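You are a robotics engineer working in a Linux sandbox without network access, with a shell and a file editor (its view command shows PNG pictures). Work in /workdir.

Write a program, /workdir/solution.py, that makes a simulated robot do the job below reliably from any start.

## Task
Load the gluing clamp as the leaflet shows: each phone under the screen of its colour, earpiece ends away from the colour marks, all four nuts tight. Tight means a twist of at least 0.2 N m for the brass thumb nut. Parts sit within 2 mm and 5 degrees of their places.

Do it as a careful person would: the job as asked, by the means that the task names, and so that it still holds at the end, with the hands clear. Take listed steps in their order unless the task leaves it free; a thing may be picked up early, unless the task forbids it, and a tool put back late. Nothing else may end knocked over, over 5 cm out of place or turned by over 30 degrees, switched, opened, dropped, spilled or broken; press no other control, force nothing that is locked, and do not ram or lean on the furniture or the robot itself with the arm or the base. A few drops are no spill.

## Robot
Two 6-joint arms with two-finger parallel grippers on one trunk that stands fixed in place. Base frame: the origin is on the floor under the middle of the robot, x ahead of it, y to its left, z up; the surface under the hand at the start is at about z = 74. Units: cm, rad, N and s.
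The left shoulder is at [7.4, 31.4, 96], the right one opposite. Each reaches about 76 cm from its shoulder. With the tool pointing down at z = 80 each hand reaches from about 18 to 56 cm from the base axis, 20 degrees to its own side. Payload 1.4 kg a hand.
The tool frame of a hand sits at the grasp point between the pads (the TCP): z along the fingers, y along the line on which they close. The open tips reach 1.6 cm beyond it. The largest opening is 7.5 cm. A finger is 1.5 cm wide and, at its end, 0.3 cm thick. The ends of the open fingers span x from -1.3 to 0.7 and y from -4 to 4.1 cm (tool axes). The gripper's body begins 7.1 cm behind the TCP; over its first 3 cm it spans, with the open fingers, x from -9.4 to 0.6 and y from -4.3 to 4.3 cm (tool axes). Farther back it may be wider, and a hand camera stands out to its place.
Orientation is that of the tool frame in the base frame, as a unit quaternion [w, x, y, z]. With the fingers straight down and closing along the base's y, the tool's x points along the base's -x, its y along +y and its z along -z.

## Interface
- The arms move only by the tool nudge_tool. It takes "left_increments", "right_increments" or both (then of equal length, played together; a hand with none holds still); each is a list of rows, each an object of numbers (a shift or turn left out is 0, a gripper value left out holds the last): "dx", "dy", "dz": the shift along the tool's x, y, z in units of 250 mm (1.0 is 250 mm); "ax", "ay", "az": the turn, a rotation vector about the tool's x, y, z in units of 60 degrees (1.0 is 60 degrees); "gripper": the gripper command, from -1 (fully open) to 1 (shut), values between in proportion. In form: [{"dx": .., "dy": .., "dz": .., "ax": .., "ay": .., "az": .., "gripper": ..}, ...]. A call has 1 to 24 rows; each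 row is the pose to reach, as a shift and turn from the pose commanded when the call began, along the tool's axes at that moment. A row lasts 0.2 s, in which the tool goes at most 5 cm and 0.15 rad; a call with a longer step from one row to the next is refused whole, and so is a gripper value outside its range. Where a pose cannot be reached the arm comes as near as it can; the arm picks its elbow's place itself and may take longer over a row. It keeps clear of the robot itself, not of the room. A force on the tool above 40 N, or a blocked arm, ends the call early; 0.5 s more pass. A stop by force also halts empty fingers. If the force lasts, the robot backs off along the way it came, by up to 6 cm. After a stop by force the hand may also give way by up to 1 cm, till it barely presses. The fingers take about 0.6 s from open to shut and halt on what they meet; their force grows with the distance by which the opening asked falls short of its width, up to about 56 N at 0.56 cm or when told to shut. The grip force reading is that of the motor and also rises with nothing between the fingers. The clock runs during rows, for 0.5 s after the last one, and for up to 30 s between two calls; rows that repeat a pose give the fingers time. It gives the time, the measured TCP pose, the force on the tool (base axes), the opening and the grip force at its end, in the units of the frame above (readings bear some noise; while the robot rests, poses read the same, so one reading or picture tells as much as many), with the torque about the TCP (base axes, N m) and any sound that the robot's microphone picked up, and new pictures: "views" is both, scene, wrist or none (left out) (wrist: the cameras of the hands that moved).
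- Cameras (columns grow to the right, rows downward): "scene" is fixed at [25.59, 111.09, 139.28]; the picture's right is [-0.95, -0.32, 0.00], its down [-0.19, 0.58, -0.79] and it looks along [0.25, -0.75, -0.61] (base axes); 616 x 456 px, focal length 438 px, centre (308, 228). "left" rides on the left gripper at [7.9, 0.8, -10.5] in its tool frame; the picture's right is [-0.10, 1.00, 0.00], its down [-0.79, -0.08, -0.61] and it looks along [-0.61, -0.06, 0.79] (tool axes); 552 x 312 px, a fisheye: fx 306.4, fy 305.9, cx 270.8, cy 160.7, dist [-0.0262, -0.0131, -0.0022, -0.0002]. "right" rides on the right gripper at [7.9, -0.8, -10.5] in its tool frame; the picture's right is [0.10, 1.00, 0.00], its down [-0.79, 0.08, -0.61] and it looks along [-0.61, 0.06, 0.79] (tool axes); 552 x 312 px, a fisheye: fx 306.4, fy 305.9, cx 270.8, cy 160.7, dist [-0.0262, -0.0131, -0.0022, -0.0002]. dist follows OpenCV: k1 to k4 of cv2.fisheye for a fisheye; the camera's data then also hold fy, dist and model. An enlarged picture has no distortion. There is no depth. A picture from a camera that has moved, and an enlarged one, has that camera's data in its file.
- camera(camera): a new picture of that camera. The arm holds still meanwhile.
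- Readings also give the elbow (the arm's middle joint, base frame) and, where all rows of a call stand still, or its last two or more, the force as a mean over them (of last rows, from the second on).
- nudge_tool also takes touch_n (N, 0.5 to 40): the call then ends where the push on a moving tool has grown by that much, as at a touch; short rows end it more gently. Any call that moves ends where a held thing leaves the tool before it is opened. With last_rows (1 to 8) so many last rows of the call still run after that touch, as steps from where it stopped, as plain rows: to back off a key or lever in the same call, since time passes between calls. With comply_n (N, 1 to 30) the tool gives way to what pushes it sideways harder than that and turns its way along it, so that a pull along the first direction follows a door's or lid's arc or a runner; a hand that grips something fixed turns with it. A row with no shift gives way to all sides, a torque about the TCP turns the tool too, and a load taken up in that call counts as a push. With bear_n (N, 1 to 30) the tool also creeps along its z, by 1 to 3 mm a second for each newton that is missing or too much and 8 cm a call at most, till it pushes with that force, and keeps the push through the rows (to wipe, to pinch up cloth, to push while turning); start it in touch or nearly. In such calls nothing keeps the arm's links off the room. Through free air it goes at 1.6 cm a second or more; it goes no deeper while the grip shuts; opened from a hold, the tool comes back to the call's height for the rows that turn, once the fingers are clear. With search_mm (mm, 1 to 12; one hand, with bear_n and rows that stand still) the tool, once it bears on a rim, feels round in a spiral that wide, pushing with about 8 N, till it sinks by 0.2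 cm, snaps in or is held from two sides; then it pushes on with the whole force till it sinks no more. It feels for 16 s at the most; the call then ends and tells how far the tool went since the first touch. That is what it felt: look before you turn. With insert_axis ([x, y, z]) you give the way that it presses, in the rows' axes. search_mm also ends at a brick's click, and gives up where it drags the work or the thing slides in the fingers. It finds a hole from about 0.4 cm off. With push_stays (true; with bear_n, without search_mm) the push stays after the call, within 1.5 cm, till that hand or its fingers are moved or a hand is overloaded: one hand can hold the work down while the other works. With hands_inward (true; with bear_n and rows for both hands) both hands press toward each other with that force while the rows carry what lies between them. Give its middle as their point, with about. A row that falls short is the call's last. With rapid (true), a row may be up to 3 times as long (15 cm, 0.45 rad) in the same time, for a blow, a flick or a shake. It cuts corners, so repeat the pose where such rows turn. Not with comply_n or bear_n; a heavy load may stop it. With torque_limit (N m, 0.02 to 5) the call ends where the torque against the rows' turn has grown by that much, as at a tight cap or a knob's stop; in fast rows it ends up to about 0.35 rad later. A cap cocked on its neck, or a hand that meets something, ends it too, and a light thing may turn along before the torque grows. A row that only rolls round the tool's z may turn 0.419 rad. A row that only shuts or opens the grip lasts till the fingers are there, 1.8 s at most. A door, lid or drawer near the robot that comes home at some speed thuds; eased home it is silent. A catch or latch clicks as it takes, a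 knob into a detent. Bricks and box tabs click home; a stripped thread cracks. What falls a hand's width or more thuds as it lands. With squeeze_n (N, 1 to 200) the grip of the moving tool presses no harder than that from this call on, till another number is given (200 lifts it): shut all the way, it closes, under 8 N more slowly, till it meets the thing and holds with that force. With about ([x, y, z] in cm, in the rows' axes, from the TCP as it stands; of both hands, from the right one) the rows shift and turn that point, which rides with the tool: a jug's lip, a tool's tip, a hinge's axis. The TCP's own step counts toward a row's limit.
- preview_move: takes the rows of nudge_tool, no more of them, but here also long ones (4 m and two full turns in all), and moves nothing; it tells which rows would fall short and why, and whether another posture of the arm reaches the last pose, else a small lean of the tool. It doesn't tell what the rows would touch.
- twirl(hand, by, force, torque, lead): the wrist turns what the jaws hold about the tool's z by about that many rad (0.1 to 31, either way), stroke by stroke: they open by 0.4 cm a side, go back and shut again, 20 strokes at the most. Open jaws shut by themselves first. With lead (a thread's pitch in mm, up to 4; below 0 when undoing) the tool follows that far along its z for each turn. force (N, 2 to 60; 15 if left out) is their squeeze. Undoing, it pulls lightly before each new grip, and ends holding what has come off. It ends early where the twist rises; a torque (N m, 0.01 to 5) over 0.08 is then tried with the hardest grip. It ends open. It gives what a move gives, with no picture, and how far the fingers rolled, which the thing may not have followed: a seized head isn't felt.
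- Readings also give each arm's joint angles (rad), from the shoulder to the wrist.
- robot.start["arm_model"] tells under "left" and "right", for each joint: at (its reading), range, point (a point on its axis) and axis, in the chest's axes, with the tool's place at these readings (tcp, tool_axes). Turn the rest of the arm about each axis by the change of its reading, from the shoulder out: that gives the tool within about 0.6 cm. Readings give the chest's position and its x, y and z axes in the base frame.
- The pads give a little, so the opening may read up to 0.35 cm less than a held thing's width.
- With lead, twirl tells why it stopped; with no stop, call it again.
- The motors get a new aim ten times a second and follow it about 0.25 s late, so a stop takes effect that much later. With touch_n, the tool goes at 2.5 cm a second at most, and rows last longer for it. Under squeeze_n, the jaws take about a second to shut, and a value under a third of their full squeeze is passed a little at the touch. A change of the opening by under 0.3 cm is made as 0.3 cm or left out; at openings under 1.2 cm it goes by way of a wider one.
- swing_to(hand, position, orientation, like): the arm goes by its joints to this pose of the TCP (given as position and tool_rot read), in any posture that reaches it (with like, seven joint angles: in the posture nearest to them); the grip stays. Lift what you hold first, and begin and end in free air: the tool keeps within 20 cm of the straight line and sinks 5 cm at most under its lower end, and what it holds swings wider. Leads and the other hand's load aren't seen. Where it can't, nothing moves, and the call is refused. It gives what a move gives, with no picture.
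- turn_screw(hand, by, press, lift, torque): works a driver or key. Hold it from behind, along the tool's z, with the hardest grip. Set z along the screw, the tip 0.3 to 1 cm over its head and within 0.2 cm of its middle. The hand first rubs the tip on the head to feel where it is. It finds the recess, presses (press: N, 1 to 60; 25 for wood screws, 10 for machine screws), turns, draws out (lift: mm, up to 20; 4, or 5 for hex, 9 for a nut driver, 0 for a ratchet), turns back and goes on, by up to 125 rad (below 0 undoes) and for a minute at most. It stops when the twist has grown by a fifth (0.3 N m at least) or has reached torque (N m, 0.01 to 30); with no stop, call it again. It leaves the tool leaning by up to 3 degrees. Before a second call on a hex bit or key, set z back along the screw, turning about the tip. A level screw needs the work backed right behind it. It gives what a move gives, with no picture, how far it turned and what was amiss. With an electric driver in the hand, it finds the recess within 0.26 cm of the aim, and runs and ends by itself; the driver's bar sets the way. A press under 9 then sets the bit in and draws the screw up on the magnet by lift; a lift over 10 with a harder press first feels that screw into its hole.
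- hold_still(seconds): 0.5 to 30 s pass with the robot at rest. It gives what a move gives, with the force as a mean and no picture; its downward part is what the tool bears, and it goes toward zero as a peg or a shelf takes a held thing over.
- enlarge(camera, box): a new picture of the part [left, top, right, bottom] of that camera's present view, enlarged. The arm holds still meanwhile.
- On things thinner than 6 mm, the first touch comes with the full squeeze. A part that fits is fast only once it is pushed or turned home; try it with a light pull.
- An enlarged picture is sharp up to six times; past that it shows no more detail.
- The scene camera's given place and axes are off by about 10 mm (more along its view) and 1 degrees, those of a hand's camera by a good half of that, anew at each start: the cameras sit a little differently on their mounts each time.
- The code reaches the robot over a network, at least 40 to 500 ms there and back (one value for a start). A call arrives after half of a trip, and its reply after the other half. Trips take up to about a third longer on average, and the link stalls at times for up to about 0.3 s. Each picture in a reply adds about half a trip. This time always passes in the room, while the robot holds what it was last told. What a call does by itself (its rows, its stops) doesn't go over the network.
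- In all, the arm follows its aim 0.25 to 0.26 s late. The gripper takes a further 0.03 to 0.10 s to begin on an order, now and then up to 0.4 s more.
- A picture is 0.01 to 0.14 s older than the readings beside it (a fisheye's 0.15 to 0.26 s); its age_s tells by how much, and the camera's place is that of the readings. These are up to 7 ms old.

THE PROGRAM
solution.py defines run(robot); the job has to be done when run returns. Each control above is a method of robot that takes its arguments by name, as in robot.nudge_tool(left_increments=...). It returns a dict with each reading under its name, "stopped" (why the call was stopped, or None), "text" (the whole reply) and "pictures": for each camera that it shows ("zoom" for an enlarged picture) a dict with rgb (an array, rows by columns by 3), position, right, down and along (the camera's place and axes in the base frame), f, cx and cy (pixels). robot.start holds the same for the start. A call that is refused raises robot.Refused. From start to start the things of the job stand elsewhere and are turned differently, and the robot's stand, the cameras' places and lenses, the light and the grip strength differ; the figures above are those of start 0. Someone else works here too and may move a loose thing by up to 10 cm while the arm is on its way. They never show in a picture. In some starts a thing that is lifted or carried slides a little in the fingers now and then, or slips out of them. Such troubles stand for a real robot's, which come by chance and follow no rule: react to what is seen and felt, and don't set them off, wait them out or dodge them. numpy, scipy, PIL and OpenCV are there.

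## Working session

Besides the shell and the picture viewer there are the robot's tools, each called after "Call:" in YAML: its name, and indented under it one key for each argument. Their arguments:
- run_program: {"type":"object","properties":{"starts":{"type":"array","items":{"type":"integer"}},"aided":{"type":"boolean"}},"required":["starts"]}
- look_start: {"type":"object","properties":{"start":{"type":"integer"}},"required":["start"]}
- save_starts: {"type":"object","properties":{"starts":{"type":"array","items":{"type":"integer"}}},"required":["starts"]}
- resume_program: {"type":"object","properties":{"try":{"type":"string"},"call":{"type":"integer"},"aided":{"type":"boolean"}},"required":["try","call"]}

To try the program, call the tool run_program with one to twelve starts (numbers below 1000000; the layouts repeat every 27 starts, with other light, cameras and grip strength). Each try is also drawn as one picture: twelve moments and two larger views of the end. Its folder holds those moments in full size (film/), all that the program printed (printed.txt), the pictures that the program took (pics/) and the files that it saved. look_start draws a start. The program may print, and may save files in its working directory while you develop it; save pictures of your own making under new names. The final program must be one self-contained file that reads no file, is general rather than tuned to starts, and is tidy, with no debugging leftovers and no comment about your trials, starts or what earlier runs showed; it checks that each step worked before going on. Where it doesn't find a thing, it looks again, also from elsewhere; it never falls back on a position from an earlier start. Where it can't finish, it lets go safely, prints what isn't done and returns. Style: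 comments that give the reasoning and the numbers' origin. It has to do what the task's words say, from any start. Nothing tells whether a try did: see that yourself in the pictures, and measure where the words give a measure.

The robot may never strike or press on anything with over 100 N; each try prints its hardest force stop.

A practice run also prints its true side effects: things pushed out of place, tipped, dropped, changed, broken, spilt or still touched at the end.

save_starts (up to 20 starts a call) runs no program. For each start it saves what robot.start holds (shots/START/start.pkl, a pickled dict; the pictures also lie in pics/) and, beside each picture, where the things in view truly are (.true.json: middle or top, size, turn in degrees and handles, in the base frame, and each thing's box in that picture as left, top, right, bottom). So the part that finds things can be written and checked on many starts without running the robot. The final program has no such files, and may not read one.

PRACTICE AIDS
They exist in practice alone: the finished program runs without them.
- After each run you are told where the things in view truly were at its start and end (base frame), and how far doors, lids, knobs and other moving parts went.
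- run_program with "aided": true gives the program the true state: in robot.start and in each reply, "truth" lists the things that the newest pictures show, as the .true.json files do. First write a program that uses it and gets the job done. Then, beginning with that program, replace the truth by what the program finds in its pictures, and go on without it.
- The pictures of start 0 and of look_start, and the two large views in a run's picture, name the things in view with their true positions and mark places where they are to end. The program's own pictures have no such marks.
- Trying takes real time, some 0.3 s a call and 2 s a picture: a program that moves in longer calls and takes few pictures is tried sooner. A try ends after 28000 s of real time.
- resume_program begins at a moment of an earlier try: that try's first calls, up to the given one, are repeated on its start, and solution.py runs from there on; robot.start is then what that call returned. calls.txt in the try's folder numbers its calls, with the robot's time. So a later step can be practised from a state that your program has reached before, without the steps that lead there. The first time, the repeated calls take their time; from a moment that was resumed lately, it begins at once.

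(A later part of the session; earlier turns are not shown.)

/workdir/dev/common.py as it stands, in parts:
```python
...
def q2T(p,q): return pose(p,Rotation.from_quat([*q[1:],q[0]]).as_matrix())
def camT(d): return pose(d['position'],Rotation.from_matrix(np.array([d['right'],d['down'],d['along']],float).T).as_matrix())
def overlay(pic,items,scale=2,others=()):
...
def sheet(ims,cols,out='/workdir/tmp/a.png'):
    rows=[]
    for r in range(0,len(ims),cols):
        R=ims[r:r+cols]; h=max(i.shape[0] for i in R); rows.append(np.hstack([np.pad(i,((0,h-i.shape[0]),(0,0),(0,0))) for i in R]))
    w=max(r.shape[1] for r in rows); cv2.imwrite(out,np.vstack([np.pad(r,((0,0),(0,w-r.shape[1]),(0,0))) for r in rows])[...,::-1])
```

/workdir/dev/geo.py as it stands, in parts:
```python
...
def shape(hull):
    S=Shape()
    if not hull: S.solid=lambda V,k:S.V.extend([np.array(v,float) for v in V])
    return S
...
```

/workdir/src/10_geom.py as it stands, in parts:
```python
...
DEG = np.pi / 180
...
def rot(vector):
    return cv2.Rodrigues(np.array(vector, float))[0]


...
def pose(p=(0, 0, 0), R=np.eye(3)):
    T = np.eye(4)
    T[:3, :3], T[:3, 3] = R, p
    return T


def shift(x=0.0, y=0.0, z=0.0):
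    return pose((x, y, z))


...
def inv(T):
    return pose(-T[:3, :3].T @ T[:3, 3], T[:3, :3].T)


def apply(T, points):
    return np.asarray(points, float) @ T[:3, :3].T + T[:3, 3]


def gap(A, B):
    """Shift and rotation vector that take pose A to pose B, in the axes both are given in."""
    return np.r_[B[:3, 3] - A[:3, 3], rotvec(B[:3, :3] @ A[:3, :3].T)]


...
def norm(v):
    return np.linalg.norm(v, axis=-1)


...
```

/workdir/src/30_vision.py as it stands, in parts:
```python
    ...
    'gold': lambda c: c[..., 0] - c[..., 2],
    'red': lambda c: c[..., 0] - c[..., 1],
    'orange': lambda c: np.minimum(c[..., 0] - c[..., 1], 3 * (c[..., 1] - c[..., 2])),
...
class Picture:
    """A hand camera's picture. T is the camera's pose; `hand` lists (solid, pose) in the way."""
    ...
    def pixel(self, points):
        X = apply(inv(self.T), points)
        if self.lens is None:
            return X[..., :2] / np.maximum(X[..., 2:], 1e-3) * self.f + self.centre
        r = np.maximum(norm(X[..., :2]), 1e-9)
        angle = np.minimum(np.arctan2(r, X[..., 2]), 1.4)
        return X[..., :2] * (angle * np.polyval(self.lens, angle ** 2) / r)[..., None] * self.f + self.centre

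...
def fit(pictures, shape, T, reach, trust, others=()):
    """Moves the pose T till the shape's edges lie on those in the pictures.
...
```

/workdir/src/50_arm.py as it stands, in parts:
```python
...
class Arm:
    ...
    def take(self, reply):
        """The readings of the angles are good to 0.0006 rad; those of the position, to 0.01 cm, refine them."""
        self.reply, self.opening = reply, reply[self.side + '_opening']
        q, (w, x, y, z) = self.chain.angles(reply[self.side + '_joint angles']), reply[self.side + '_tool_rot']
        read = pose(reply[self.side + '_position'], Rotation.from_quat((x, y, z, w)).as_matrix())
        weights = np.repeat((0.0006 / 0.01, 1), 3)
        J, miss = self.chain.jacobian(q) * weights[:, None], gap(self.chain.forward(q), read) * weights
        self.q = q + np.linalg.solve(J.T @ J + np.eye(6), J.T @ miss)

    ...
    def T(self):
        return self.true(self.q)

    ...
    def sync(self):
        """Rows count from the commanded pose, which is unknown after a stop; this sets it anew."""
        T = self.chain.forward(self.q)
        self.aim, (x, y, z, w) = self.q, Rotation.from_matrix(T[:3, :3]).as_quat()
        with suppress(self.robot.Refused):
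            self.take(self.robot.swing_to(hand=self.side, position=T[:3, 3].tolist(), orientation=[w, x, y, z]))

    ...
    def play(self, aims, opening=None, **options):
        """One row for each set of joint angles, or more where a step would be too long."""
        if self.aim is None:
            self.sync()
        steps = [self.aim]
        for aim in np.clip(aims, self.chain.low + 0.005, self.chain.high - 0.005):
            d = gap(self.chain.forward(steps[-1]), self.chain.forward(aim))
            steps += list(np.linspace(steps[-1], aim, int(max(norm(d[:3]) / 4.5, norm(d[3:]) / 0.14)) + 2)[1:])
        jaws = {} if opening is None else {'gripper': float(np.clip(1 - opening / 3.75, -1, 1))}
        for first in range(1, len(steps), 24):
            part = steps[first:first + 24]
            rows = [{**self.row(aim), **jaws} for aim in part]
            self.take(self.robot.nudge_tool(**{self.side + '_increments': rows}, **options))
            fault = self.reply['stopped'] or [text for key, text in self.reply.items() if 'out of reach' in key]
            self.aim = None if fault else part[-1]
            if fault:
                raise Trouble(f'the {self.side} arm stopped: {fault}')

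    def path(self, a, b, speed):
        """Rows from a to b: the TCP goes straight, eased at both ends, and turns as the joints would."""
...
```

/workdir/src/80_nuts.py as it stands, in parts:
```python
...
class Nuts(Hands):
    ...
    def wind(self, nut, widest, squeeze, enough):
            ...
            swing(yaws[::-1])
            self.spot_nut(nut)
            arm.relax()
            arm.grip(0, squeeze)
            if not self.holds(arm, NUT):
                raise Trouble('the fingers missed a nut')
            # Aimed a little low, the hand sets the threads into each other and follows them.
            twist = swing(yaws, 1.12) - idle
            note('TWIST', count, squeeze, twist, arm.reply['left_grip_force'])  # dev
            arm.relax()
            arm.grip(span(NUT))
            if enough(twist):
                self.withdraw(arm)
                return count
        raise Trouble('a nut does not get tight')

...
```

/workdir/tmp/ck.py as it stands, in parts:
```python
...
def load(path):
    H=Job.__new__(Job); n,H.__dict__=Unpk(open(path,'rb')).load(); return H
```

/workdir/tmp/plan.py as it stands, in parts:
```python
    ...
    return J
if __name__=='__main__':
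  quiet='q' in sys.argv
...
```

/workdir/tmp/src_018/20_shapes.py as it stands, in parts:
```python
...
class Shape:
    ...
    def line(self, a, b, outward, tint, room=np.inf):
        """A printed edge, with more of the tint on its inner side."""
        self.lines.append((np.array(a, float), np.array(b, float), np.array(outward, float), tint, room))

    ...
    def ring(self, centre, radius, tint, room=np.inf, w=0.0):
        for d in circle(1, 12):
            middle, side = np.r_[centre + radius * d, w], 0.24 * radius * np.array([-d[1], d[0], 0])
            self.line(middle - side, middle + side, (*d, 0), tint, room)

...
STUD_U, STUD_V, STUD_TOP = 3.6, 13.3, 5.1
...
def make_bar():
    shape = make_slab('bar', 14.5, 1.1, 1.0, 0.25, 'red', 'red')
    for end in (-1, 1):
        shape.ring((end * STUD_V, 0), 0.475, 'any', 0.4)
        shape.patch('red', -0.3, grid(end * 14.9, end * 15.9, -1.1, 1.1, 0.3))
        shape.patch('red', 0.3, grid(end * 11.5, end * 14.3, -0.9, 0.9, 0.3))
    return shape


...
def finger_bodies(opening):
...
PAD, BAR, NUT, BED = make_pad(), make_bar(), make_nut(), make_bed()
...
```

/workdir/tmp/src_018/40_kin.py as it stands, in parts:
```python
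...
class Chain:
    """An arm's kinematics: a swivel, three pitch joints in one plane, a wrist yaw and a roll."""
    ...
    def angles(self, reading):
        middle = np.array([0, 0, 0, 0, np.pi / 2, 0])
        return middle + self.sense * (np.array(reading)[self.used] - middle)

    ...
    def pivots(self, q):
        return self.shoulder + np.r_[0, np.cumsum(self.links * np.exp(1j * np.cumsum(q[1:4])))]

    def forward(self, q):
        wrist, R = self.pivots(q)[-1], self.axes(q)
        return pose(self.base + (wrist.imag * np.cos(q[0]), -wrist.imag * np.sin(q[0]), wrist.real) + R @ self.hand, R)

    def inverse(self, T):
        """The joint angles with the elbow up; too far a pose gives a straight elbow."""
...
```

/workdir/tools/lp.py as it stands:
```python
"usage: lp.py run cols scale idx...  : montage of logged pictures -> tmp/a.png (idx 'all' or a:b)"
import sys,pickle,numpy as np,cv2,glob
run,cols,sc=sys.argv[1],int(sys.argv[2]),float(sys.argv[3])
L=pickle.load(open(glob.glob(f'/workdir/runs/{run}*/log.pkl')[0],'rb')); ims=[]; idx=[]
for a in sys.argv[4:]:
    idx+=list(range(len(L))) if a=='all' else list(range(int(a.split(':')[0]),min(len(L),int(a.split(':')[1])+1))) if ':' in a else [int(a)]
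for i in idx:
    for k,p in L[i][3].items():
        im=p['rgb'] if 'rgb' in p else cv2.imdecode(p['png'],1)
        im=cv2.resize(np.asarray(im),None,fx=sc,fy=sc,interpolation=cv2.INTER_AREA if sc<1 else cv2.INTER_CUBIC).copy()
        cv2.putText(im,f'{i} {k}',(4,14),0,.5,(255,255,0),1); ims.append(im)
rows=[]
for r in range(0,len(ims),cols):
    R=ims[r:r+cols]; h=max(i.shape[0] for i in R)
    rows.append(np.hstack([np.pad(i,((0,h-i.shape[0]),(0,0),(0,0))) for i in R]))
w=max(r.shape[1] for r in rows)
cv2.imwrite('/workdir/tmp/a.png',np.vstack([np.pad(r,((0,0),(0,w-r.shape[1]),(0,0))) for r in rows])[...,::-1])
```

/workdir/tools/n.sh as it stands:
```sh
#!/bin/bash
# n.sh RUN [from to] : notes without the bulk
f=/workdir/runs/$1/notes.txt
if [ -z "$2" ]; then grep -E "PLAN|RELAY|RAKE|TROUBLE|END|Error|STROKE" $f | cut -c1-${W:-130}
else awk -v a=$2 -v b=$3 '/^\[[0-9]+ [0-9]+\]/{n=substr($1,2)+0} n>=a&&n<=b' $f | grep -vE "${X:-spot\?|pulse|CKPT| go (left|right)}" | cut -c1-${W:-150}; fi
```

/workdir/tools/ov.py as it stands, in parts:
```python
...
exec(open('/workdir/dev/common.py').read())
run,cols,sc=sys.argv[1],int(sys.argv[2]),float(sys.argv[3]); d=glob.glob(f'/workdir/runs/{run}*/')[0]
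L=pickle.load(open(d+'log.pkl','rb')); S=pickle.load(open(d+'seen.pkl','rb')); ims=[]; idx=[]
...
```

```bash
cd /workdir; python3 tools/ov.py 019_start1/ 3 0.85 596:622 2>&1 | tail -3
```

```text
    L=pickle.load(open(d+'log.pkl','rb')); S=pickle.load(open(d+'seen.pkl','rb')); ims=[]; idx=[]
                  ~~~~^^^^^^^^^^^^^^^^^^
FileNotFoundError: [Errno 2] No such file or directory: '/workdir/runs/019_start1/film/log.pkl'
```

```bash
cd /workdir; sed -i "s#d=glob.glob(f'/workdir/runs/{run}\*/')\[0\]#d=f'/workdir/runs/{run}/'#" tools/ov.py; sed -i "s#glob.glob(f'/workdir/runs/{run}\*/log.pkl')\[0\]#f'/workdir/runs/{run}/log.pkl'#" tools/lp.py; python3 tools/ov.py 019_start1 3 0.85 596:622 2>&1 | tail -3
```

```text
(no output)
```

View /workdir/tmp/a.png

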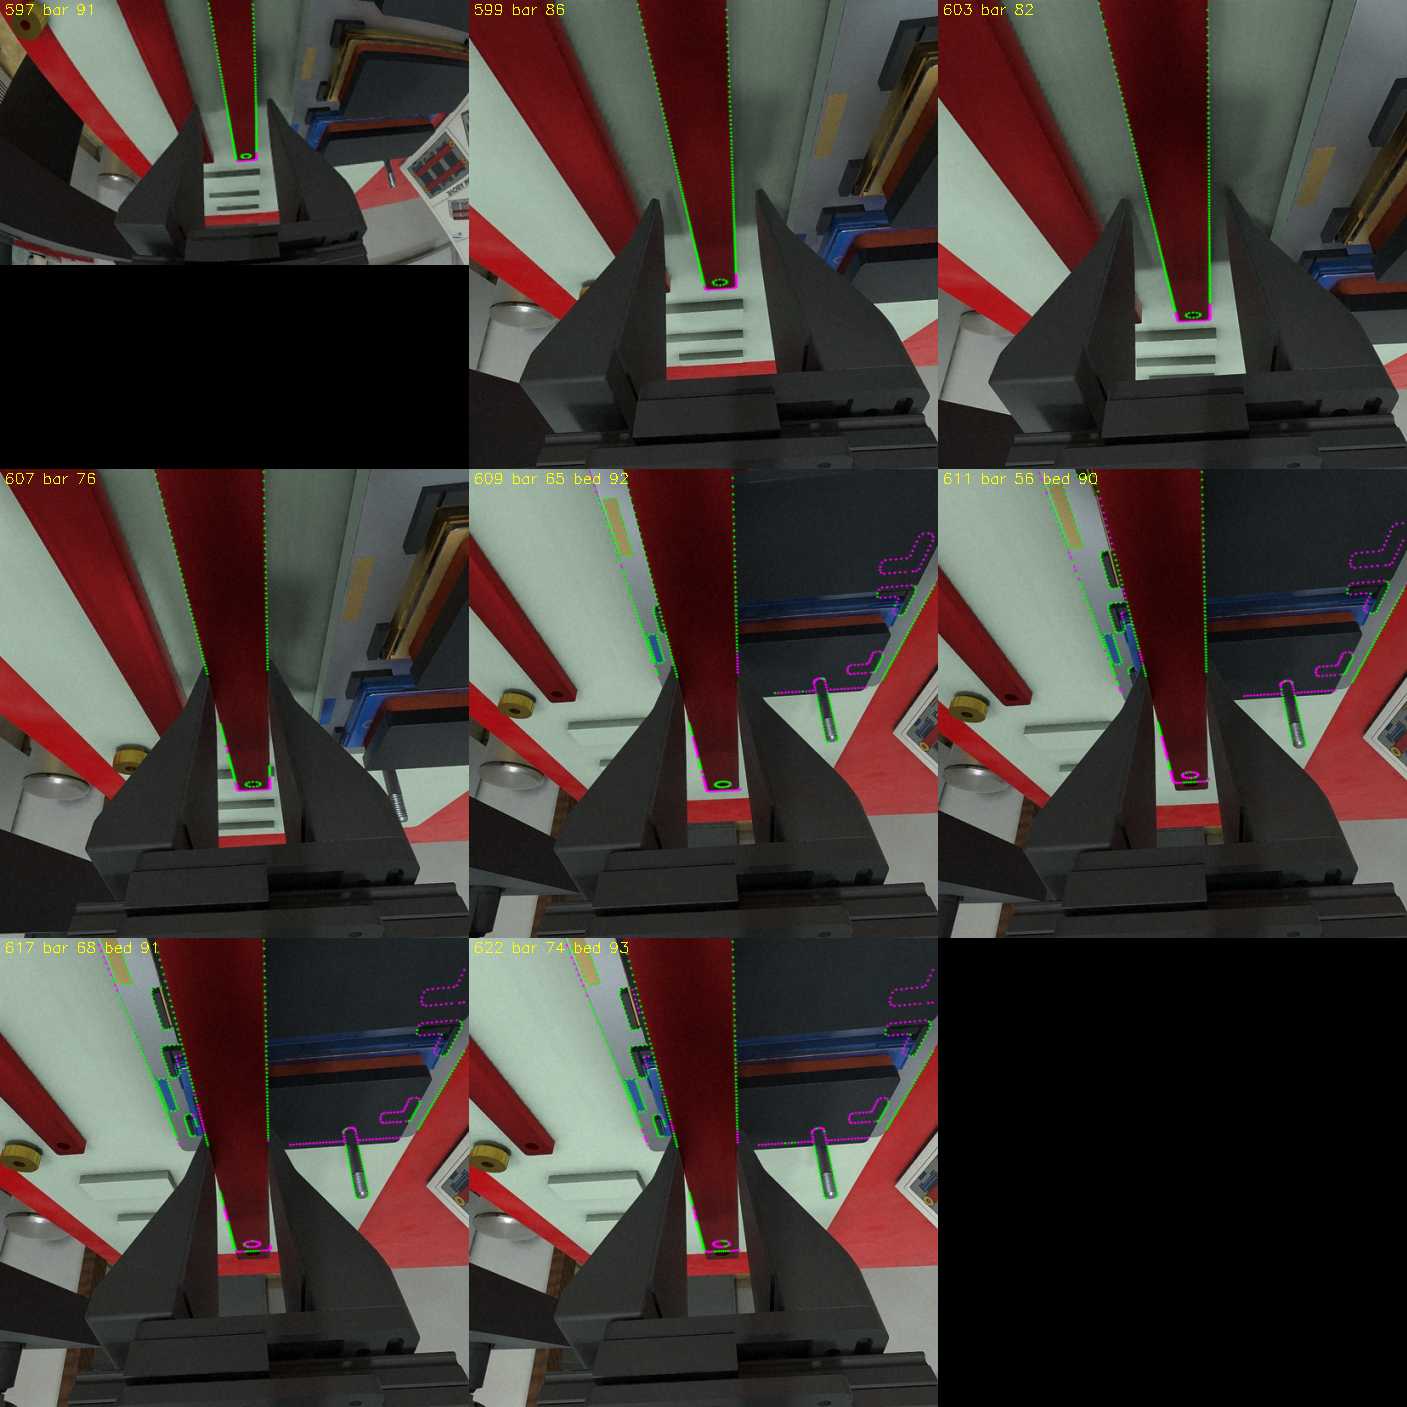

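```bash
cd /workdir; cat > tmp/crop.py <<'E'
"crop.py run shape idx... : overlay crops round the +/- end of a shape"
exec(open('/workdir/dev/common.py').read())
d=f'runs/{sys.argv[1]}/'; L=pickle.load(open(d+'log.pkl','rb')); S=pickle.load(open(d+'seen.pkl','rb')); ims=[]
for i in map(int,sys.argv[2:]):
    s=[s for s in S if s[0]==i and s[1]=='bar'][0]; (k,p),=L[i][3].items(); pic=Picture(dict(p,rgb=cv2.imdecode(p['png'],1)))
    im=overlay(pic,[(BAR,s[2])],6)
    e=max([apply(s[2],(u,0,0)) for u in (-13.3,13.3)],key=lambda x:x[2]); c=(pic.pixel(e)*6).astype(int)
    ims.append(im[c[1]-180:c[1]+120,c[0]-200:c[0]+200])
sheet(ims,3)
E
python3 tmp/crop.py 019_start1 599 603 607 609 611 617;  tools/n.sh 019_start6 | tail -24
```

```text
[897 1152] TROUBLE the platen does not land in its place
[912 1175] PLAN platen [40.77 -6.77 75.80] to [0.00 0.00 2.52] hold [-1.65  0.00  0.97] 16.00 roll 0.22
[1053 1303] TROUBLE the platen does not land in its place
[1067 1325] PLAN pad [56.66 13.93 77.06] to [0.00 0.00 1.72] hold [-2.15  0.00  0.97] 16.00 roll 0.16
[1097 1358] PLAN platen [40.68 -6.63 75.79] to [0.00 0.00 2.52] hold [-1.65  0.00  0.97] 16.00 roll 0.04
[1132 1407] RAKE right platen [ 61.47 -30.88  74.55] 84.22 by [-3.98  0.40  0.00  0.00  0.00  0.00] from [ 0.00 -4.25 -0.60] 4 29.
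[1145 1435] RELAY right platen [ 58.67 -30.37  74.46] to [41.40 -6.85 75.67] -1.44 hold [-0.65  0.00  0.97] 16.00
[1160 1452] TROUBLE the fingers did not get down beside the platen
[1166 1468] RAKE right platen [ 58.96 -30.75  74.16] 84.71 by [-1.99  0.18  0.04  0.00  0.00  0.00] from [-0.00 -4.25 -0.60] 2 23.
[1180 1501] RELAY right platen [ 57.95 -30.42  74.46] to [41.40 -6.85 75.67] -1.44 hold [-2.15  0.00  0.97] 16.00
[1206 1539] PLAN platen [41.33 -7.09 75.75] to [ 0.00 -8.40  2.52] hold [-1.37  0.00  0.92] 23.00 roll 0.11
[1243 1587] PLAN bar [44.32 14.07 74.71] to [-3.60  0.00  3.52] hold [-1.43  0.00  0.82] 23.00 roll 0.20
[1424 1760] TROUBLE the bar does not land in its place
[1438 1781] PLAN bar [44.20 13.95 75.03] to [-3.60  0.00  3.52] hold [-1.43  0.00  0.82] 23.00 roll 0.07
[1572 1903] TROUBLE the bar does not land in its place
[1586 1924] PLAN bar [39.89 14.26 74.81] to [-3.60  0.00  3.52] hold [-1.43  0.00  0.82] 23.00 roll 0.05
[1713 2044] PLAN bar [44.16 14.63 75.03] to [3.60 0.00 3.52] hold [-0.12  0.00  0.68] 34.00 roll 7.56
[1856 2194] TROUBLE the bar does not land in its place
[1871 2218] PLAN bar [44.45 14.97 75.24] to [3.60 0.00 3.52] hold [-2.26  0.00  0.75] 29.00 roll 8.03
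[1873 2224] PLAN bar [44.29  5.28 75.49] to [3.60 0.00 3.52] hold [-1.12  0.00  0.68] 34.00 roll 8.03
[2023 2390] TROUBLE the bar does not land in its place
[2041 2418] PLAN bar [44.37  4.16 75.66] to [3.60 0.00 3.52] hold [-1.12  0.00  0.68] 34.00 roll 8.00
[2177 2556] TROUBLE the bar does not land in its place
[2177 2556] END real 3683 cpu 320
```

View /workdir/tmp/a.png

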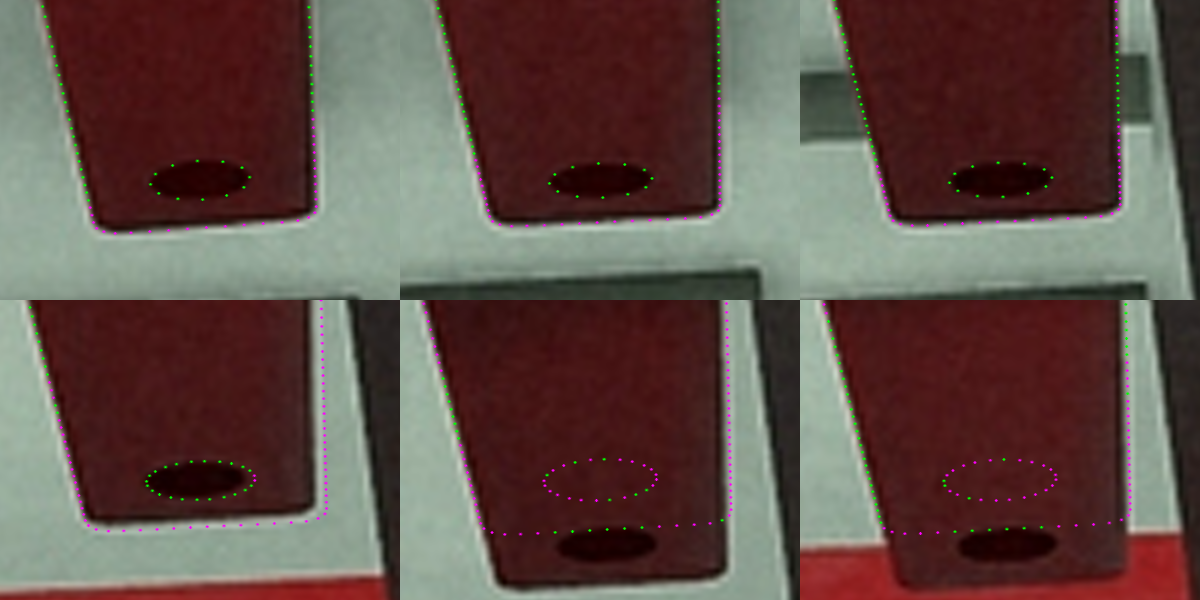

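```bash
cd /workdir; cat > tmp/e.py <<'E'
import sys; sys.path.insert(0,'tools'); from ed import *
sub(30, "'red': lambda c: c[..., 0] - c[..., 1],", "'red': lambda c: c[..., 0] - 1.5 * c[..., 1],")
sub(20, "        shape.ring((end * STUD_V, 0), 0.475, 'any', 0.4)\n", "        shape.ring((end * STUD_V, 0), 0.475, 'any', 0.4)\n        shape.line((end * 14.5, -0.8, 0.02), (end * 14.5, 0.8, 0.02), (end, 0, 0), 'any')\n")
E
python3 tmp/e.py; cat > tmp/bar1.py <<'E'
exec(open('/workdir/dev/common.py').read())
np.set_printoptions(precision=2,floatmode='fixed')
d=f'runs/{sys.argv[1]}/'; L=pickle.load(open(d+'log.pkl','rb')); S=pickle.load(open(d+'seen.pkl','rb'))
a,b=map(int,sys.argv[2:4]); T=None
for s in S:
    if s[1]!='bar' or not a<=s[0]<=b: continue
    (k,p),=L[s[0]][3].items()
    if k!='zoom': continue
    pic=Picture(dict(p,rgb=cv2.imdecode(p['png'],1)),s[4]); pic.hand=[(b_,np.eye(4)) for b_ in finger_bodies(s[5])]
    if T is None or s[5]>2.5: T=s[4]@s[2]
    # in a frame where the first bar pose is level
    pic.T=inv(T)@s[4]; pic.hand=[(b_,inv(T)) for b_,_ in pic.hand]
    out=[fit([pic],BAR,shift(u),0.3,(1.0,0.5,0.05,0.03)) for u in (-0.5,0,0.5)]; f=max(out,key=lambda f:f.share)
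    bed=[x for x in S if x[0]==s[0] and x[1]=='bed']
    P=T@f.T; m=''
    if bed: B=inv(s[4]@bed[0][2])@P; m='in bed '+str(B[:3,3])+' pitch %.1f'%(B[2,0]/DEG)
    print(s[0],'%.2f'%f.share,np.array([o.T[0,3] for o in out]),gap(np.eye(4),f.T)[[1,2,3,4,5]]*[1,1,57,57,57],'sd %.2f'%f.spread[0,0]**.5,m)
E
timeout 250 python3 tmp/bar1.py 019_start1 603 660;  timeout 250 python3 tmp/bar1.py 019_start6 1592 1713
```

```text
603 1.00 [0.03 0.02 0.04] [-0.00 -0.00  0.22 -0.01  0.00] sd 0.16 
607 1.00 [-0.01  0.02  0.01] [ 0.12  0.00  0.39 -0.06 -0.06] sd 0.20 
609 1.00 [0.02 0.02 0.04] [ 0.12  0.04  0.41 -0.13 -0.08] sd 0.18 in bed [-3.95  0.09  7.91] pitch 0.9
611 0.93 [0.02 0.02 0.04] [ 0.12  0.03  0.42 -0.11 -0.08] sd 0.19 in bed [-3.46 -1.04  7.04] pitch 1.3
617 0.81 [0.00 0.04 0.07] [ 0.12  0.04  0.26 -0.15 -0.08] sd 0.21 in bed [-3.39 -2.19  7.05] pitch -2.3
622 0.84 [0.03 0.03 0.06] [ 0.12  0.04  0.33 -0.10 -0.08] sd 0.21 in bed [-3.36 -2.17  7.02] pitch -2.4
626 0.73 [-0.05  0.00  0.05] [ 0.12  0.04  0.33 -0.12 -0.09] sd 0.26 in bed [-3.35 -2.63  7.03] pitch -3.7
632 0.82 [-0.15 -0.10 -0.07] [ 0.12  0.03 -0.44 -0.21 -0.14] sd 0.25 in bed [-3.45 -3.71  7.15] pitch -6.9
634 0.83 [-0.21 -0.17 -0.11] [ 0.12  0.02 -0.21 -0.35 -0.17] sd 0.24 in bed [-3.42 -3.88  7.32] pitch -6.8
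636 0.83 [-0.18 -0.14 -0.09] [ 0.12  0.03 -0.37 -0.30 -0.16] sd 0.23 in bed [-3.39 -3.82  7.42] pitch -6.9
638 0.79 [-0.07 -0.09 -0.03] [ 0.12  0.04  0.02 -0.18 -0.11] sd 0.31 in bed [-3.90 -3.50  5.82] pitch -6.1
641 0.85 [-0.14 -0.08 -0.04] [ 0.12  0.03 -0.31 -0.17 -0.14] sd 0.24 in bed [-3.28 -3.77  7.82] pitch -7.2
647 0.92 [0.11 0.14 0.17] [ 0.12  0.05 -0.23  0.07 -0.11] sd 0.19 in bed [-3.03 -4.95  8.08] pitch -11.6
653 0.97 [0.09 0.12 0.15] [ 0.12  0.04 -0.43  0.06 -0.13] sd 0.19 in bed [-3.35 -5.76  8.27] pitch -13.9
659 0.97 [0.07 0.11 0.14] [ 0.12  0.03 -0.25  0.08 -0.13] sd 0.19 in bed [-3.39 -5.80  8.24] pitch -14.1
1594 0.95 [0.01 0.04 0.06] [-0.00  0.00  0.10 -0.02 -0.00] sd 0.18 
1598 0.98 [-0.02  0.01  0.04] [ 0.06 -0.01  0.19 -0.04  0.01] sd 0.22 
1600 0.91 [-0.01  0.03  0.06] [ 0.05  0.04  0.16 -0.23 -0.02] sd 0.22 in bed [-3.78 -0.00  8.24] pitch 0.8
1602 0.93 [-0.03  0.00  0.04] [ 0.05  0.04  0.07 -0.16 -0.01] sd 0.22 in bed [-3.54  0.06  7.36] pitch 0.1
1608 0.96 [-0.05 -0.02  0.02] [ 0.05  0.05  0.11 -0.27  0.01] sd 0.22 in bed [-3.39 -0.08  7.13] pitch -0.0
1610 0.95 [-0.05 -0.01  0.02] [ 0.05  0.05  0.14 -0.30  0.01] sd 0.22 in bed [-3.36 -0.13  7.12] pitch 0.0
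1612 0.98 [-0.06 -0.04 -0.00] [ 0.05  0.05  0.14 -0.35  0.02] sd 0.22 in bed [-3.69  0.00  5.96] pitch 0.5
1614 0.97 [-0.06 -0.03  0.01] [ 0.05  0.05  0.14 -0.35  0.02] sd 0.22 in bed [-3.68 -0.01  5.96] pitch 0.5
1617 0.98 [-0.06 -0.04  0.01] [ 0.05  0.04  0.18 -0.33  0.02] sd 0.22 in bed [-3.67 -0.00  5.97] pitch 0.5
1619 0.97 [-0.06 -0.04  0.00] [ 0.05  0.04  0.17 -0.34  0.03] sd 0.23 in bed [-3.65 -0.00  6.00] pitch 0.5
1621 0.97 [-0.05 -0.01  0.02] [ 0.05  0.05  0.14 -0.38  0.03] sd 0.23 in bed [-3.50 -0.05  6.57] pitch 0.3
1624 0.89 [-0.08 -0.05 -0.02] [ 0.05  0.04  0.20 -0.31  0.04] sd 0.23 in bed [-3.74  0.34  6.32] pitch 1.3
1626 0.92 [-0.23 -0.14 -0.09] [ 0.05  0.10  0.20 -0.59  0.07] sd 0.23 in bed [-3.78  0.33  6.36] pitch 1.6
1628 0.92 [-0.19 -0.21 -0.10] [ 0.05  0.11  0.21 -0.64  0.08] sd 0.23 in bed [-3.77  0.30  6.39] pitch 1.6
1630 0.88 [-0.19 -0.20 -0.12] [ 0.06  0.12  0.28 -0.79  0.08] sd 0.23 in bed [-3.75  0.22  6.43] pitch 1.8
1632 0.98 [-0.08 -0.04  0.00] [0.06 0.04 0.31 0.30 0.17] sd 0.24 in bed [-3.86  0.35  6.00] pitch 0.6
1635 0.98 [-0.10 -0.06 -0.02] [0.06 0.05 0.30 0.20 0.17] sd 0.24 in bed [-3.83  0.29  6.08] pitch 0.7
1637 0.97 [-0.14 -0.11 -0.03] [0.06 0.06 0.21 0.23 0.18] sd 0.24 in bed [-3.79  0.34  6.37] pitch 0.6
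1639 0.97 [-0.11 -0.07 -0.02] [0.06 0.05 0.27 0.24 0.18] sd 0.24 in bed [-3.80  0.31  6.39] pitch 0.6
1641 0.97 [-0.12 -0.11 -0.04] [0.06 0.06 0.34 0.13 0.19] sd 0.24 in bed [-3.79  0.27  6.43] pitch 0.6
1643 0.95 [-0.18 -0.10 -0.07] [0.06 0.08 0.32 0.09 0.19] sd 0.24 in bed [-3.78  0.27  6.47] pitch 0.7
1645 0.94 [-0.20 -0.09 -0.09] [0.06 0.09 0.24 0.06 0.21] sd 0.25 in bed [-3.76  0.30  6.52] pitch 0.7
1647 0.89 [-0.22 -0.18 -0.13] [ 0.06  0.13  0.34 -0.19  0.21] sd 0.24 in bed [-3.75  0.20  6.57] pitch 0.9
1649 0.98 [-0.06 -0.01  0.04] [0.06 0.01 0.21 0.52 0.17] sd 0.24 in bed [-3.89  0.42  5.96] pitch 0.4
1652 0.96 [-0.15 -0.14 -0.05] [0.06 0.07 0.27 0.10 0.20] sd 0.24 in bed [-3.77  0.25  6.42] pitch 0.7
1654 0.94 [-0.18 -0.13 -0.05] [0.06 0.07 0.20 0.21 0.21] sd 0.25 in bed [-3.77  0.35  6.44] pitch 0.5
1656 0.93 [-0.22 -0.11 -0.13] [0.06 0.07 0.20 0.13 0.21] sd 0.25 in bed [-3.75  0.29  6.47] pitch 0.6
1658 0.95 [-0.15 -0.08 -0.04] [0.06 0.08 0.24 0.08 0.20] sd 0.24 in bed [-3.76  0.26  6.51] pitch 0.7
1660 0.93 [-0.21 -0.08 -0.10] [0.06 0.06 0.27 0.23 0.21] sd 0.25 in bed [-3.76  0.32  6.51] pitch 0.5
1662 0.89 [-0.22 -0.17 -0.13] [ 0.06  0.13  0.29 -0.20  0.23] sd 0.24 in bed [-3.74  0.18  6.61] pitch 1.0
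1664 0.89 [-0.24 -0.20 -0.16] [ 0.06  0.14  0.30 -0.30  0.23] sd 0.24 in bed [-3.73  0.16  6.66] pitch 1.1
1666 0.97 [-0.07 -0.02  0.03] [0.06 0.02 0.23 0.46 0.19] sd 0.25 in bed [-3.88  0.39  5.96] pitch 0.5
1669 0.94 [-0.21 -0.11 -0.13] [0.06 0.08 0.21 0.15 0.23] sd 0.25 in bed [-3.75  0.31  6.50] pitch 0.6
1671 0.90 [-0.22 -0.17 -0.13] [ 0.06  0.13  0.21 -0.11  0.24] sd 0.25 in bed [-3.74  0.25  6.57] pitch 0.8
1673 0.90 [-0.24 -0.20 -0.13] [ 0.06  0.14  0.22 -0.24  0.25] sd 0.25 in bed [-3.73  0.19  6.61] pitch 1.0
1675 0.88 [-0.26 -0.21 -0.16] [ 0.06  0.17  0.27 -0.30  0.26] sd 0.25 in bed [-3.72  0.22  6.66] pitch 1.0
1677 0.88 [-0.26 -0.21 -0.16] [ 0.07  0.18  0.26 -0.36  0.27] sd 0.25 in bed [-3.71  0.21  6.70] pitch 1.1
1679 0.93 [-0.21 -0.16 -0.11] [0.06 0.11 0.24 0.05 0.25] sd 0.26 in bed [-3.73  0.33  6.66] pitch 0.7
1683 0.96 [-0.11 -0.07 -0.01] [0.06 0.02 0.16 0.40 0.21] sd 0.25 in bed [-3.46  0.81  6.58] pitch 1.9
1685 0.96 [-0.10 -0.04  0.72] [ 0.06 -0.02  0.23  1.54  0.32] sd 0.30 in bed [-3.66  0.80  5.95] pitch 0.5
1687 0.97 [-0.11 -0.06  0.76] [ 0.06 -0.02  0.15  1.54  0.32] sd 0.29 in bed [-3.66  0.78  5.95] pitch 0.5
1690 0.97 [-0.15 -0.08  0.76] [ 0.06 -0.02  0.16  1.47  0.31] sd 0.30 in bed [-3.51  0.66  6.47] pitch 0.4
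1692 0.96 [-0.15 -0.07  0.74] [ 0.06 -0.02  0.18  1.47  0.31] sd 0.30 in bed [-3.51  0.65  6.49] pitch 0.5
1694 0.97 [-0.16 -0.08  0.71] [ 0.06 -0.02  0.12  1.52  0.33] sd 0.30 in bed [-3.50  0.71  6.51] pitch 0.4
1696 0.98 [-0.14 -0.08  0.76] [ 0.06 -0.02  0.18  1.53  0.33] sd 0.30 in bed [-3.49  0.72  6.54] pitch 0.4
1698 0.97 [-0.13 -0.07  0.76] [ 0.06 -0.02  0.18  1.49  0.31] sd 0.30 in bed [-3.48  0.67  6.56] pitch 0.4
1700 0.97 [-0.13 -0.08  0.72] [ 0.06 -0.02  0.18  1.49  0.32] sd 0.30 in bed [-3.47  0.66  6.58] pitch 0.4
1706 0.83 [0.46 0.62 1.50] [ 0.07 -0.03  0.73  1.41  0.30] sd 0.43 in bed [-3.53  0.14  6.56] pitch -3.0
1708 0.98 [-0.06 -0.00  0.69] [ 0.06 -0.00  0.20  1.32  0.19] sd 0.25 in bed [-3.75 -0.22  5.30] pitch -2.5
1712 0.97 [-0.06 -0.02  0.00] [ 0.00 -0.01  0.20  0.01 -0.00] sd 0.19 in bed [-3.69 -0.36  3.47] pitch 0.3
```

```bash
cd /workdir; X="spot\?|CKPT| go (left|right)|  bed|held" tools/n.sh 019_start6 1621 1650 | head -30; echo; tools/n.sh 019_start6 | grep -B3 -m1 TROUBLE
```

```text
[1621 1962] miss [ 0.10 -0.33  0.47  0.24 -0.18  0.03]
[1622 1964] pulse [ 0.00  0.00  0.00  0.16  0.91 -0.00] [0.02 0.08 0.60 0.21 0.74 0.03]
[1623 1965] pulse [-0.00  0.00 -0.00 -0.00  0.16 -0.00] [ 0.02  0.01  0.02  0.02  0.16 -0.04]
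[1624 1965] miss [-0.14  0.03  0.22  1.26  0.35  0.17]
[1626 1967] miss [-0.17  0.04  0.21  1.29  0.42  0.17]
[1628 1968] miss [-0.17  0.03  0.23  1.29  0.41  0.18]
[1630 1970] miss [-0.15 -0.26  0.23  1.56  0.73  0.15]
[1631 1972] lower 1.03 2.41 [-0.18 -0.07 -0.55  0.00  0.01 -0.00] [-4.4, 1.3, 2.2]
[1632 1972] miss [-0.26 -0.14 -0.12  0.75  1.19  0.28]
[1635 1975] miss [-0.23  0.53 -0.04  0.61  1.02  0.28]
[1637 1976] miss [-0.19  0.20  0.21  0.83  0.84  0.22]
[1639 1978] miss [-0.20  0.40  0.24  0.61  0.90  0.26]
[1641 1980] miss [-0.19  0.48  0.29  0.56  0.82  0.29]
[1643 1981] miss [-0.18  0.53  0.33  0.55  0.70  0.31]
[1645 1983] miss [-0.16  0.57  0.35  0.43  0.62  0.31]
[1647 1984] miss [-0.15  0.58  0.37  0.41  0.59  0.32]
[1648 1987] lower 1.17 2.57 [-0.24  0.04 -0.69  0.01  0.01 -0.00] [-1.9, 1.0, 4.0]
[1649 1987] miss [-0.29  0.67 -0.14  0.45  1.11  0.32]

[637 877] PLAN platen [41.24 -6.78 75.71] to [0.00 8.40 2.52] hold [-1.90  0.00  1.00] 8.00 roll 0.18
[717 963] RELAY right platen [ 64.29 -15.70  74.50] to [41.40 -6.85 75.67] -1.44 hold [-2.04  0.00  0.85] 29.00
[746 1004] PLAN platen [40.95 -7.02 75.72] to [0.00 0.00 2.52] hold [-1.15  0.00  0.97] 16.00 roll 0.09
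[897 1152] TROUBLE the platen does not land in its place
```

```bash
cd /workdir; W=120 X="spot|CKPT| go (left|right)|  bed|held" tools/n.sh 019_start6 755 850 | head -75
```

```text
[755 1022] lower 1.73 4.10 [-0.48  0.63 -2.03  0.03  0.03  0.00] [-0.5, 0.8, 1.7]
[756 1022] before grip 164.00 [-0.12 -0.02 -0.13  0.02 -0.01 -0.00]
[758 1025] gripped 5.50 21.00 [-0.11 -0.02 -0.08  0.02 -0.01 -0.00]
[760 1027] carry at 80.24
[763 1033] miss [-0.38  0.07  1.91 -0.05  0.73  0.24]
[765 1035] miss [-0.44  0.09  0.80  0.64  1.01  0.09]
[766 1036] pulse [ 0.00  0.00  0.00 -1.71  0.00 -0.00] [-0.03 -0.03  0.71 -1.34 -0.09  0.04]
[767 1038] pulse [ 0.00  0.00 -0.00 -0.37  0.21 -0.00] [-0.00 -0.04  0.67 -0.30  0.28 -0.01]
[768 1038] miss [-0.42  0.20  0.22  0.63  0.45  0.19]
[770 1039] miss [-0.46  0.22  0.24  0.56  0.35  0.19]
[772 1040] miss [-0.43  0.21  0.33  0.47  0.27  0.20]
[774 1042] miss [-0.56  0.26  0.32  0.51  0.40  0.20]
[776 1044] miss [-0.58  0.26  0.62  0.46  0.31  0.21]
[777 1045] pulse [ 0.00  0.00  0.00 -2.01 -0.30 -0.00] [-0.05  0.03  1.03 -1.55 -0.28  0.04]
[778 1046] pulse [ 0.00  0.00 -0.00 -0.47 -0.00 -0.00] [-0.01  0.01  0.19 -0.09 -0.01 -0.00]
[779 1047] pulse [ 0.00  0.00 -0.00 -0.37 -0.00 -0.00] [-0.01 -0.04  0.06 -0.10  0.02 -0.01]
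[780 1048] pulse [ 0.00  0.00 -0.00 -0.27 -0.00 -0.00] [ 0.02  0.04 -0.04  0.00 -0.00  0.01]
[781 1050] pulse [ 0.00  0.00 -0.00 -0.27 -0.00 -0.00] [-0.00 -0.04  0.05 -0.04 -0.11 -0.05]
[782 1050] miss [-0.47  0.13  0.18 -0.07 -0.25  0.12]
[783 1051] lower 0.18 2.59 [-0.05  0.00 -0.13  0.00  0.00  0.00] [-1.4, 0.1, 3.3]
[784 1051] miss [-0.47  0.13  0.17 -0.09 -0.27  0.12]
[787 1054] miss [-0.51  0.16 -0.01  0.06 -0.11  0.15]
[789 1055] miss [-0.50  0.16  0.01  0.09 -0.12  0.14]
[791 1057] miss [-0.50  0.16  0.03  0.04 -0.16  0.12]
[793 1058] miss [-0.49  0.16  0.06  0.12 -0.15  0.13]
[795 1060] miss [-0.48  0.16  0.09  0.07 -0.18  0.14]
[797 1061] miss [-0.47  0.16  0.13  0.05 -0.22  0.15]
[799 1063] miss [-0.48  0.17  0.15 -0.01 -0.21  0.17]
[800 1065] lower 0.15 2.59 [-0.16  0.03 -0.38  0.00  0.01  0.00] [-2.7, -0.1, 3.2]
[801 1065] miss [-0.53  0.19 -0.05  0.03 -0.07  0.16]
[804 1067] miss [-0.53  0.20 -0.03  0.07 -0.16  0.17]
[806 1068] miss [-0.51  0.20  0.04  0.01 -0.21  0.17]
[808 1070] miss [-0.52  0.21  0.05  0.12 -0.18  0.16]
[810 1072] miss [-0.51  0.21  0.08  0.12 -0.18  0.17]
[812 1073] miss [-0.51  0.22  0.11  0.15 -0.20  0.18]
[814 1075] miss [-0.54  0.23  0.10  0.18 -0.17  0.19]
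[816 1076] miss [-0.48  0.22  0.30  0.09 -0.32  0.21]
[817 1078] lower 0.30 2.59 [-0.24 -0.02 -0.35  0.00  0.01 -0.00] [-2.1, 0.8, 2.2]
[818 1078] miss [-0.61  0.27  0.17  0.07 -0.17  0.21]
[821 1080] miss [-0.67  0.29  0.43  0.06 -0.23  0.22]
[823 1082] miss [-0.75  0.32  0.38 -0.01 -0.12  0.22]
[825 1084] miss [-0.69  0.30  0.69 -0.04 -0.47  0.23]
[826 1085] pulse [ 0.00  0.00  0.00 -2.36 -0.33 -0.00] [ 0.01  0.03  1.08 -1.40 -0.35  0.02]
[827 1086] pulse [-0.00  0.00 -0.00 -0.96  0.00 -0.00] [ 0.02  0.00  0.72 -0.87 -0.04  0.01]
[828 1086] miss [-0.61  0.18 -0.00 -1.03 -0.34  0.20]
[830 1088] miss [-0.67  0.19  0.16 -0.89 -0.38  0.20]
[832 1090] miss [-0.76  0.23  0.13 -1.01 -0.28  0.19]
[834 1091] miss [-0.92  0.29  0.01 -1.03  0.04  0.20]
[835 1093] lower 0.01 2.59 [-0.16  0.01 -0.28  0.00  0.01 -0.00] [-1.9, -0.1, 3.6]
[836 1093] miss [-1.02  0.30 -0.03 -0.56 -0.10  0.18]
[839 1096] miss [-0.97  0.31  0.20 -0.85 -0.12  0.20]
[841 1098] miss [-1.16  0.37  0.19 -0.99  0.11  0.21]
[843 1100] miss [-1.11  0.36  0.46 -0.91 -0.07  0.20]
[844 1101] pulse [ 0.00  0.00  0.00 -3.00 -0.00 -0.00] [-0.00  0.09  0.20 -0.67 -0.01 -0.01]
[845 1102] pulse [ 0.00  0.00 -0.00 -2.54 -0.00 -0.00] [-0.04  0.01  0.02 -0.73 -0.03 -0.03]
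[846 1103] pulse [ 0.00  0.00 -0.00 -1.80 -0.00 -0.00] [ 0.08  0.01  0.02 -0.66 -0.02  0.03]
[847 1104] pulse [-0.00  0.00 -0.00 -1.14 -0.00 -0.00] [ 0.04 -0.04  0.07 -0.42  0.01  0.01]
[848 1106] pulse [-0.00  0.00 -0.00 -0.72 -0.00 -0.00] [-0.00  0.02  0.51 -0.73 -0.02 -0.00]
[849 1106] miss [-0.20  0.06  0.31 -1.42 -2.72  0.21]
```

```bash
cd /workdir; cat > tmp/band.py <<'E'
exec(open('/workdir/dev/common.py').read())
np.set_printoptions(precision=2,floatmode='fixed')
def series(run,side='left'):
    L=pickle.load(open(f'runs/{run}/log.pkl','rb')); ch=Chain(L[0][2],side); C=None; out=[]; q=ch.angles(L[0][2][side+'_joint angles']); aim=None
    for i,(n,k,r,p) in enumerate(L):
        if side+'_joint angles' not in r: continue
        q1=ch.angles(r[side+'_joint angles'])
        if n=='swing_to' and k['hand']==side: C=q2T(k['position'],k['orientation']); aim=ch.inverse(C)
        if n=='nudge_tool' and side+'_increments' in k and C is not None:
            rows=[C@pose(np.array([w['dx'],w['dy'],w['dz']])*25,rot(np.array([w['ax'],w['ay'],w['az']])*60*DEG)) for w in k[side+'_increments']]
            A=np.array([ch.inverse(T) for T in rows]); C=rows[-1]
            out.append(dict(i=i,q0=q,q=q1,A=A,a0=aim,op=r[side+'_opening'],gf=r[side+'_grip_force'],ch=ch,t=r['time_s'])); aim=A[-1]
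            if r['stopped']: C=None
        q=q1
    return out
def edges(run,side='left'):
    E=[]
    for c in series(run,side):
        A=c['A']
        if len(A)<6: continue
        ch=c['ch']; z=ch.forward(c['q'])[2,3]; piv=ch.pivots(c['q']).imag; tip=norm((ch.forward(c['q'])[:3,3]-ch.base)[:2])
        for j in range(6):
            tail=np.r_[c['a0'][j],A[:,j]][-7:]; s=np.sign(tail[-1]-tail[0])
            if abs(tail[-1]-tail[0])>2.5*DEG and (s*np.diff(tail)>-1e-4).all() and z>77.5:
                E.append((c['i'],j,s,(A[-1,j]-c['q'][j])/DEG,c['op'] if c['gf']>4 and c['op']>1 else 0,tip-piv[min(max(j-1,0),3)]))
    return np.array(E)
if __name__=='__main__':
  for run in sys.argv[1:]:
    E=edges(run); print(run)
    for j in range(6):
        s=' J%d'%(j+1)
        for name,m in (('free',E[:,4]==0),('pad',(E[:,4]>4.3)&(E[:,4]<5.15)),('5.2+',E[:,4]>5.15),('bar',(E[:,4]>1)&(E[:,4]<2.3))):
            s+=' |'+name
            for sg in (-1,1):
                x=E[m&(E[:,1]==j)&(E[:,2]==sg),3]
                s+=' %5.2f±%.2f(%d)'%(np.median(x),x.std(),len(x)) if len(x) else '      -      '
        print(s)
E
timeout 500 python3 tmp/band.py 019_start1 019_start6 019_start9 019_start12 018_start0 018_start2
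```

```text
019_start1
 J1 |free -0.35±0.11(17)  0.35±0.14(18) |pad -0.47±0.00(1)  0.29±0.09(2) |5.2+ -0.48±0.10(5)  0.57±0.00(1) |bar      -            -      
 J2 |free -1.68±0.30(32)  1.26±0.36(53) |pad -1.71±0.37(3)  1.36±0.34(8) |5.2+ -1.94±0.36(9)  1.44±0.30(23) |bar -1.91±0.10(6)  1.07±0.50(28)
 J3 |free -1.10±0.43(47)  0.59±0.41(22) |pad -1.13±0.43(8)      -       |5.2+ -1.31±0.41(16)  0.59±0.00(1) |bar -1.57±0.21(6)  0.34±0.35(6)
 J4 |free -0.75±0.27(33)  0.80±0.24(43) |pad      -        1.05±0.29(9) |5.2+ -1.44±0.23(2)  0.95±0.35(18) |bar -1.20±0.53(9)  0.89±0.24(8)
 J5 |free -1.00±0.21(9)  0.79±0.13(4) |pad      -        1.24±0.13(2) |5.2+ -1.00±0.15(2)      -       |bar      -            -      
 J6 |free -0.81±0.21(26)  0.83±0.24(26) |pad -0.96±0.00(1)  1.46±0.41(2) |5.2+ -1.11±0.32(5)      -       |bar      -            -      
019_start6
 J1 |free -0.32±0.13(17)  0.40±0.11(18) |pad -0.22±0.00(1)  0.70±0.00(1) |5.2+ -0.26±0.08(4)  0.25±0.05(2) |bar      -            -      
 J2 |free -1.73±0.34(23)  1.47±0.36(59) |pad -1.84±0.33(6)  1.99±0.25(13) |5.2+ -2.21±0.38(13)  1.93±0.47(39) |bar -2.52±0.24(6)  1.38±0.62(52)
 J3 |free -1.33±0.58(69)  0.68±0.38(22) |pad -1.96±0.56(10)  0.44±0.00(1) |5.2+ -1.79±0.67(21)  0.58±0.00(1) |bar -0.73±0.77(10)  0.56±0.50(8)
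 J4 |free -0.71±0.27(22)  0.84±0.39(55) |pad -1.03±0.52(2)  1.44±0.56(10) |5.2+ -0.85±0.55(5)  1.06±0.46(25) |bar -1.10±0.41(10)  0.46±0.47(16)
 J5 |free -0.70±0.11(11)  0.77±0.12(5) |pad -0.58±0.00(1)      -       |5.2+      -        1.53±0.00(1) |bar      -            -      
 J6 |free -0.78±0.27(28)  0.73±0.20(18) |pad -1.22±0.33(2)      -       |5.2+ -0.77±0.07(4)  1.64±0.12(2) |bar      -            -      
019_start9
 J1 |free -0.38±0.11(13)  0.42±0.12(13) |pad      -            -       |5.2+ -0.51±0.06(2)  0.34±0.00(1) |bar      -            -      
 J2 |free -1.97±0.46(15)  1.46±0.40(49) |pad -2.14±0.39(2)  1.32±0.28(5) |5.2+ -2.18±0.23(6)  1.46±0.29(11) |bar      -            -      
 J3 |free -1.06±1.15(41)  0.52±0.76(19) |pad -1.21±0.49(5)      -       |5.2+ -1.35±0.81(12)  0.25±0.00(1) |bar      -            -      
 J4 |free -0.76±0.33(27)  0.89±0.55(40) |pad      -        1.04±0.47(5) |5.2+ -0.17±0.00(1)  0.98±0.45(12) |bar      -            -      
 J5 |free -0.84±0.13(5)  1.01±0.12(6) |pad      -            -       |5.2+      -        0.79±0.00(1) |bar      -            -      
 J6 |free -0.67±0.20(14)  0.72±0.13(14) |pad -1.05±0.00(1)      -       |5.2+ -0.89±0.08(2)  0.38±0.00(1) |bar      -            -      
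019_start12
 J1 |free -0.45±0.24(10)  0.50±0.15(6) |pad      -            -       |5.2+ -0.16±0.00(1)  0.52±0.00(1) |bar      -            -      
 J2 |free -2.06±0.41(9)  0.99±0.66(30) |pad      -            -       |5.2+ -2.32±0.51(7)  1.39±0.63(17) |bar      -            -      
 J3 |free -0.90±0.66(28)  0.90±0.28(10) |pad      -            -       |5.2+ -1.47±0.41(5)  0.60±0.50(5) |bar      -            -      
 J4 |free -0.98±0.36(15)  0.65±0.39(24) |pad      -            -       |5.2+ -0.84±0.70(5)  0.68±0.36(10) |bar      -            -      
 J5 |free -0.21±0.36(5)  0.68±0.24(4) |pad      -            -       |5.2+ -1.04±0.00(1)      -       |bar      -            -      
 J6 |free -0.98±0.21(14)  0.76±0.20(7) |pad      -            -       |5.2+ -0.82±0.05(2)      -       |bar      -            -      
018_start0
 J1 |free -0.39±0.15(8)  0.06±0.16(37) |pad      -        0.24±0.00(1) |5.2+ -0.62±0.00(1)  0.24±0.06(2) |bar      -            -      
 J2 |free -2.10±0.31(36)  1.40±0.28(43) |pad -2.06±0.28(4)  1.32±0.31(8) |5.2+ -2.01±0.31(11)  1.53±0.22(14) |bar      -            -      
 J3 |free -0.95±0.44(39)  0.64±0.42(41) |pad -0.60±0.28(6)  1.25±0.00(1) |5.2+ -1.00±0.44(11)  0.64±0.25(3) |bar      -            -      
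 J4 |free -0.83±0.30(32)  0.66±0.21(34) |pad -1.48±0.00(1)  0.53±0.45(8) |5.2+ -0.96±0.07(4)  0.86±0.45(16) |bar      -            -      
 J5 |free -0.83±0.05(2)  0.66±0.11(12) |pad      -        1.62±0.00(1) |5.2+ -0.83±0.00(1)  1.13±0.00(1) |bar      -            -      
 J6 |free -0.83±0.17(11)  0.66±0.18(42) |pad -1.01±0.00(1)  1.89±0.00(1) |5.2+ -1.18±0.43(3)  1.38±0.00(1) |bar      -            -      
018_start2
 J1 |free -0.54±0.18(22)  0.20±0.17(33) |pad      -            -       |5.2+ -0.32±0.03(2)      -       |bar      -            -      
 J2 |free -1.54±0.44(24)  1.26±0.42(68) |pad      -            -       |5.2+ -2.40±0.25(7)  1.78±0.45(13) |bar      -            -      
 J3 |free -0.94±0.81(67)  0.83±0.60(34) |pad      -            -       |5.2+ -1.05±0.75(13)  1.07±0.00(1) |bar      -            -      
 J4 |free -0.97±0.40(21)  0.75±0.34(51) |pad      -            -       |5.2+ -1.04±0.00(1)  0.78±0.73(14) |bar      -            -      
 J5 |free -0.62±0.06(5)  0.64±0.03(3) |pad      -            -       |5.2+      -            -       |bar      -            -      
 J6 |free -0.96±0.34(38)  0.72±0.17(38) |pad      -            -       |5.2+ -0.96±0.10(2)      -       |bar      -            -      
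```

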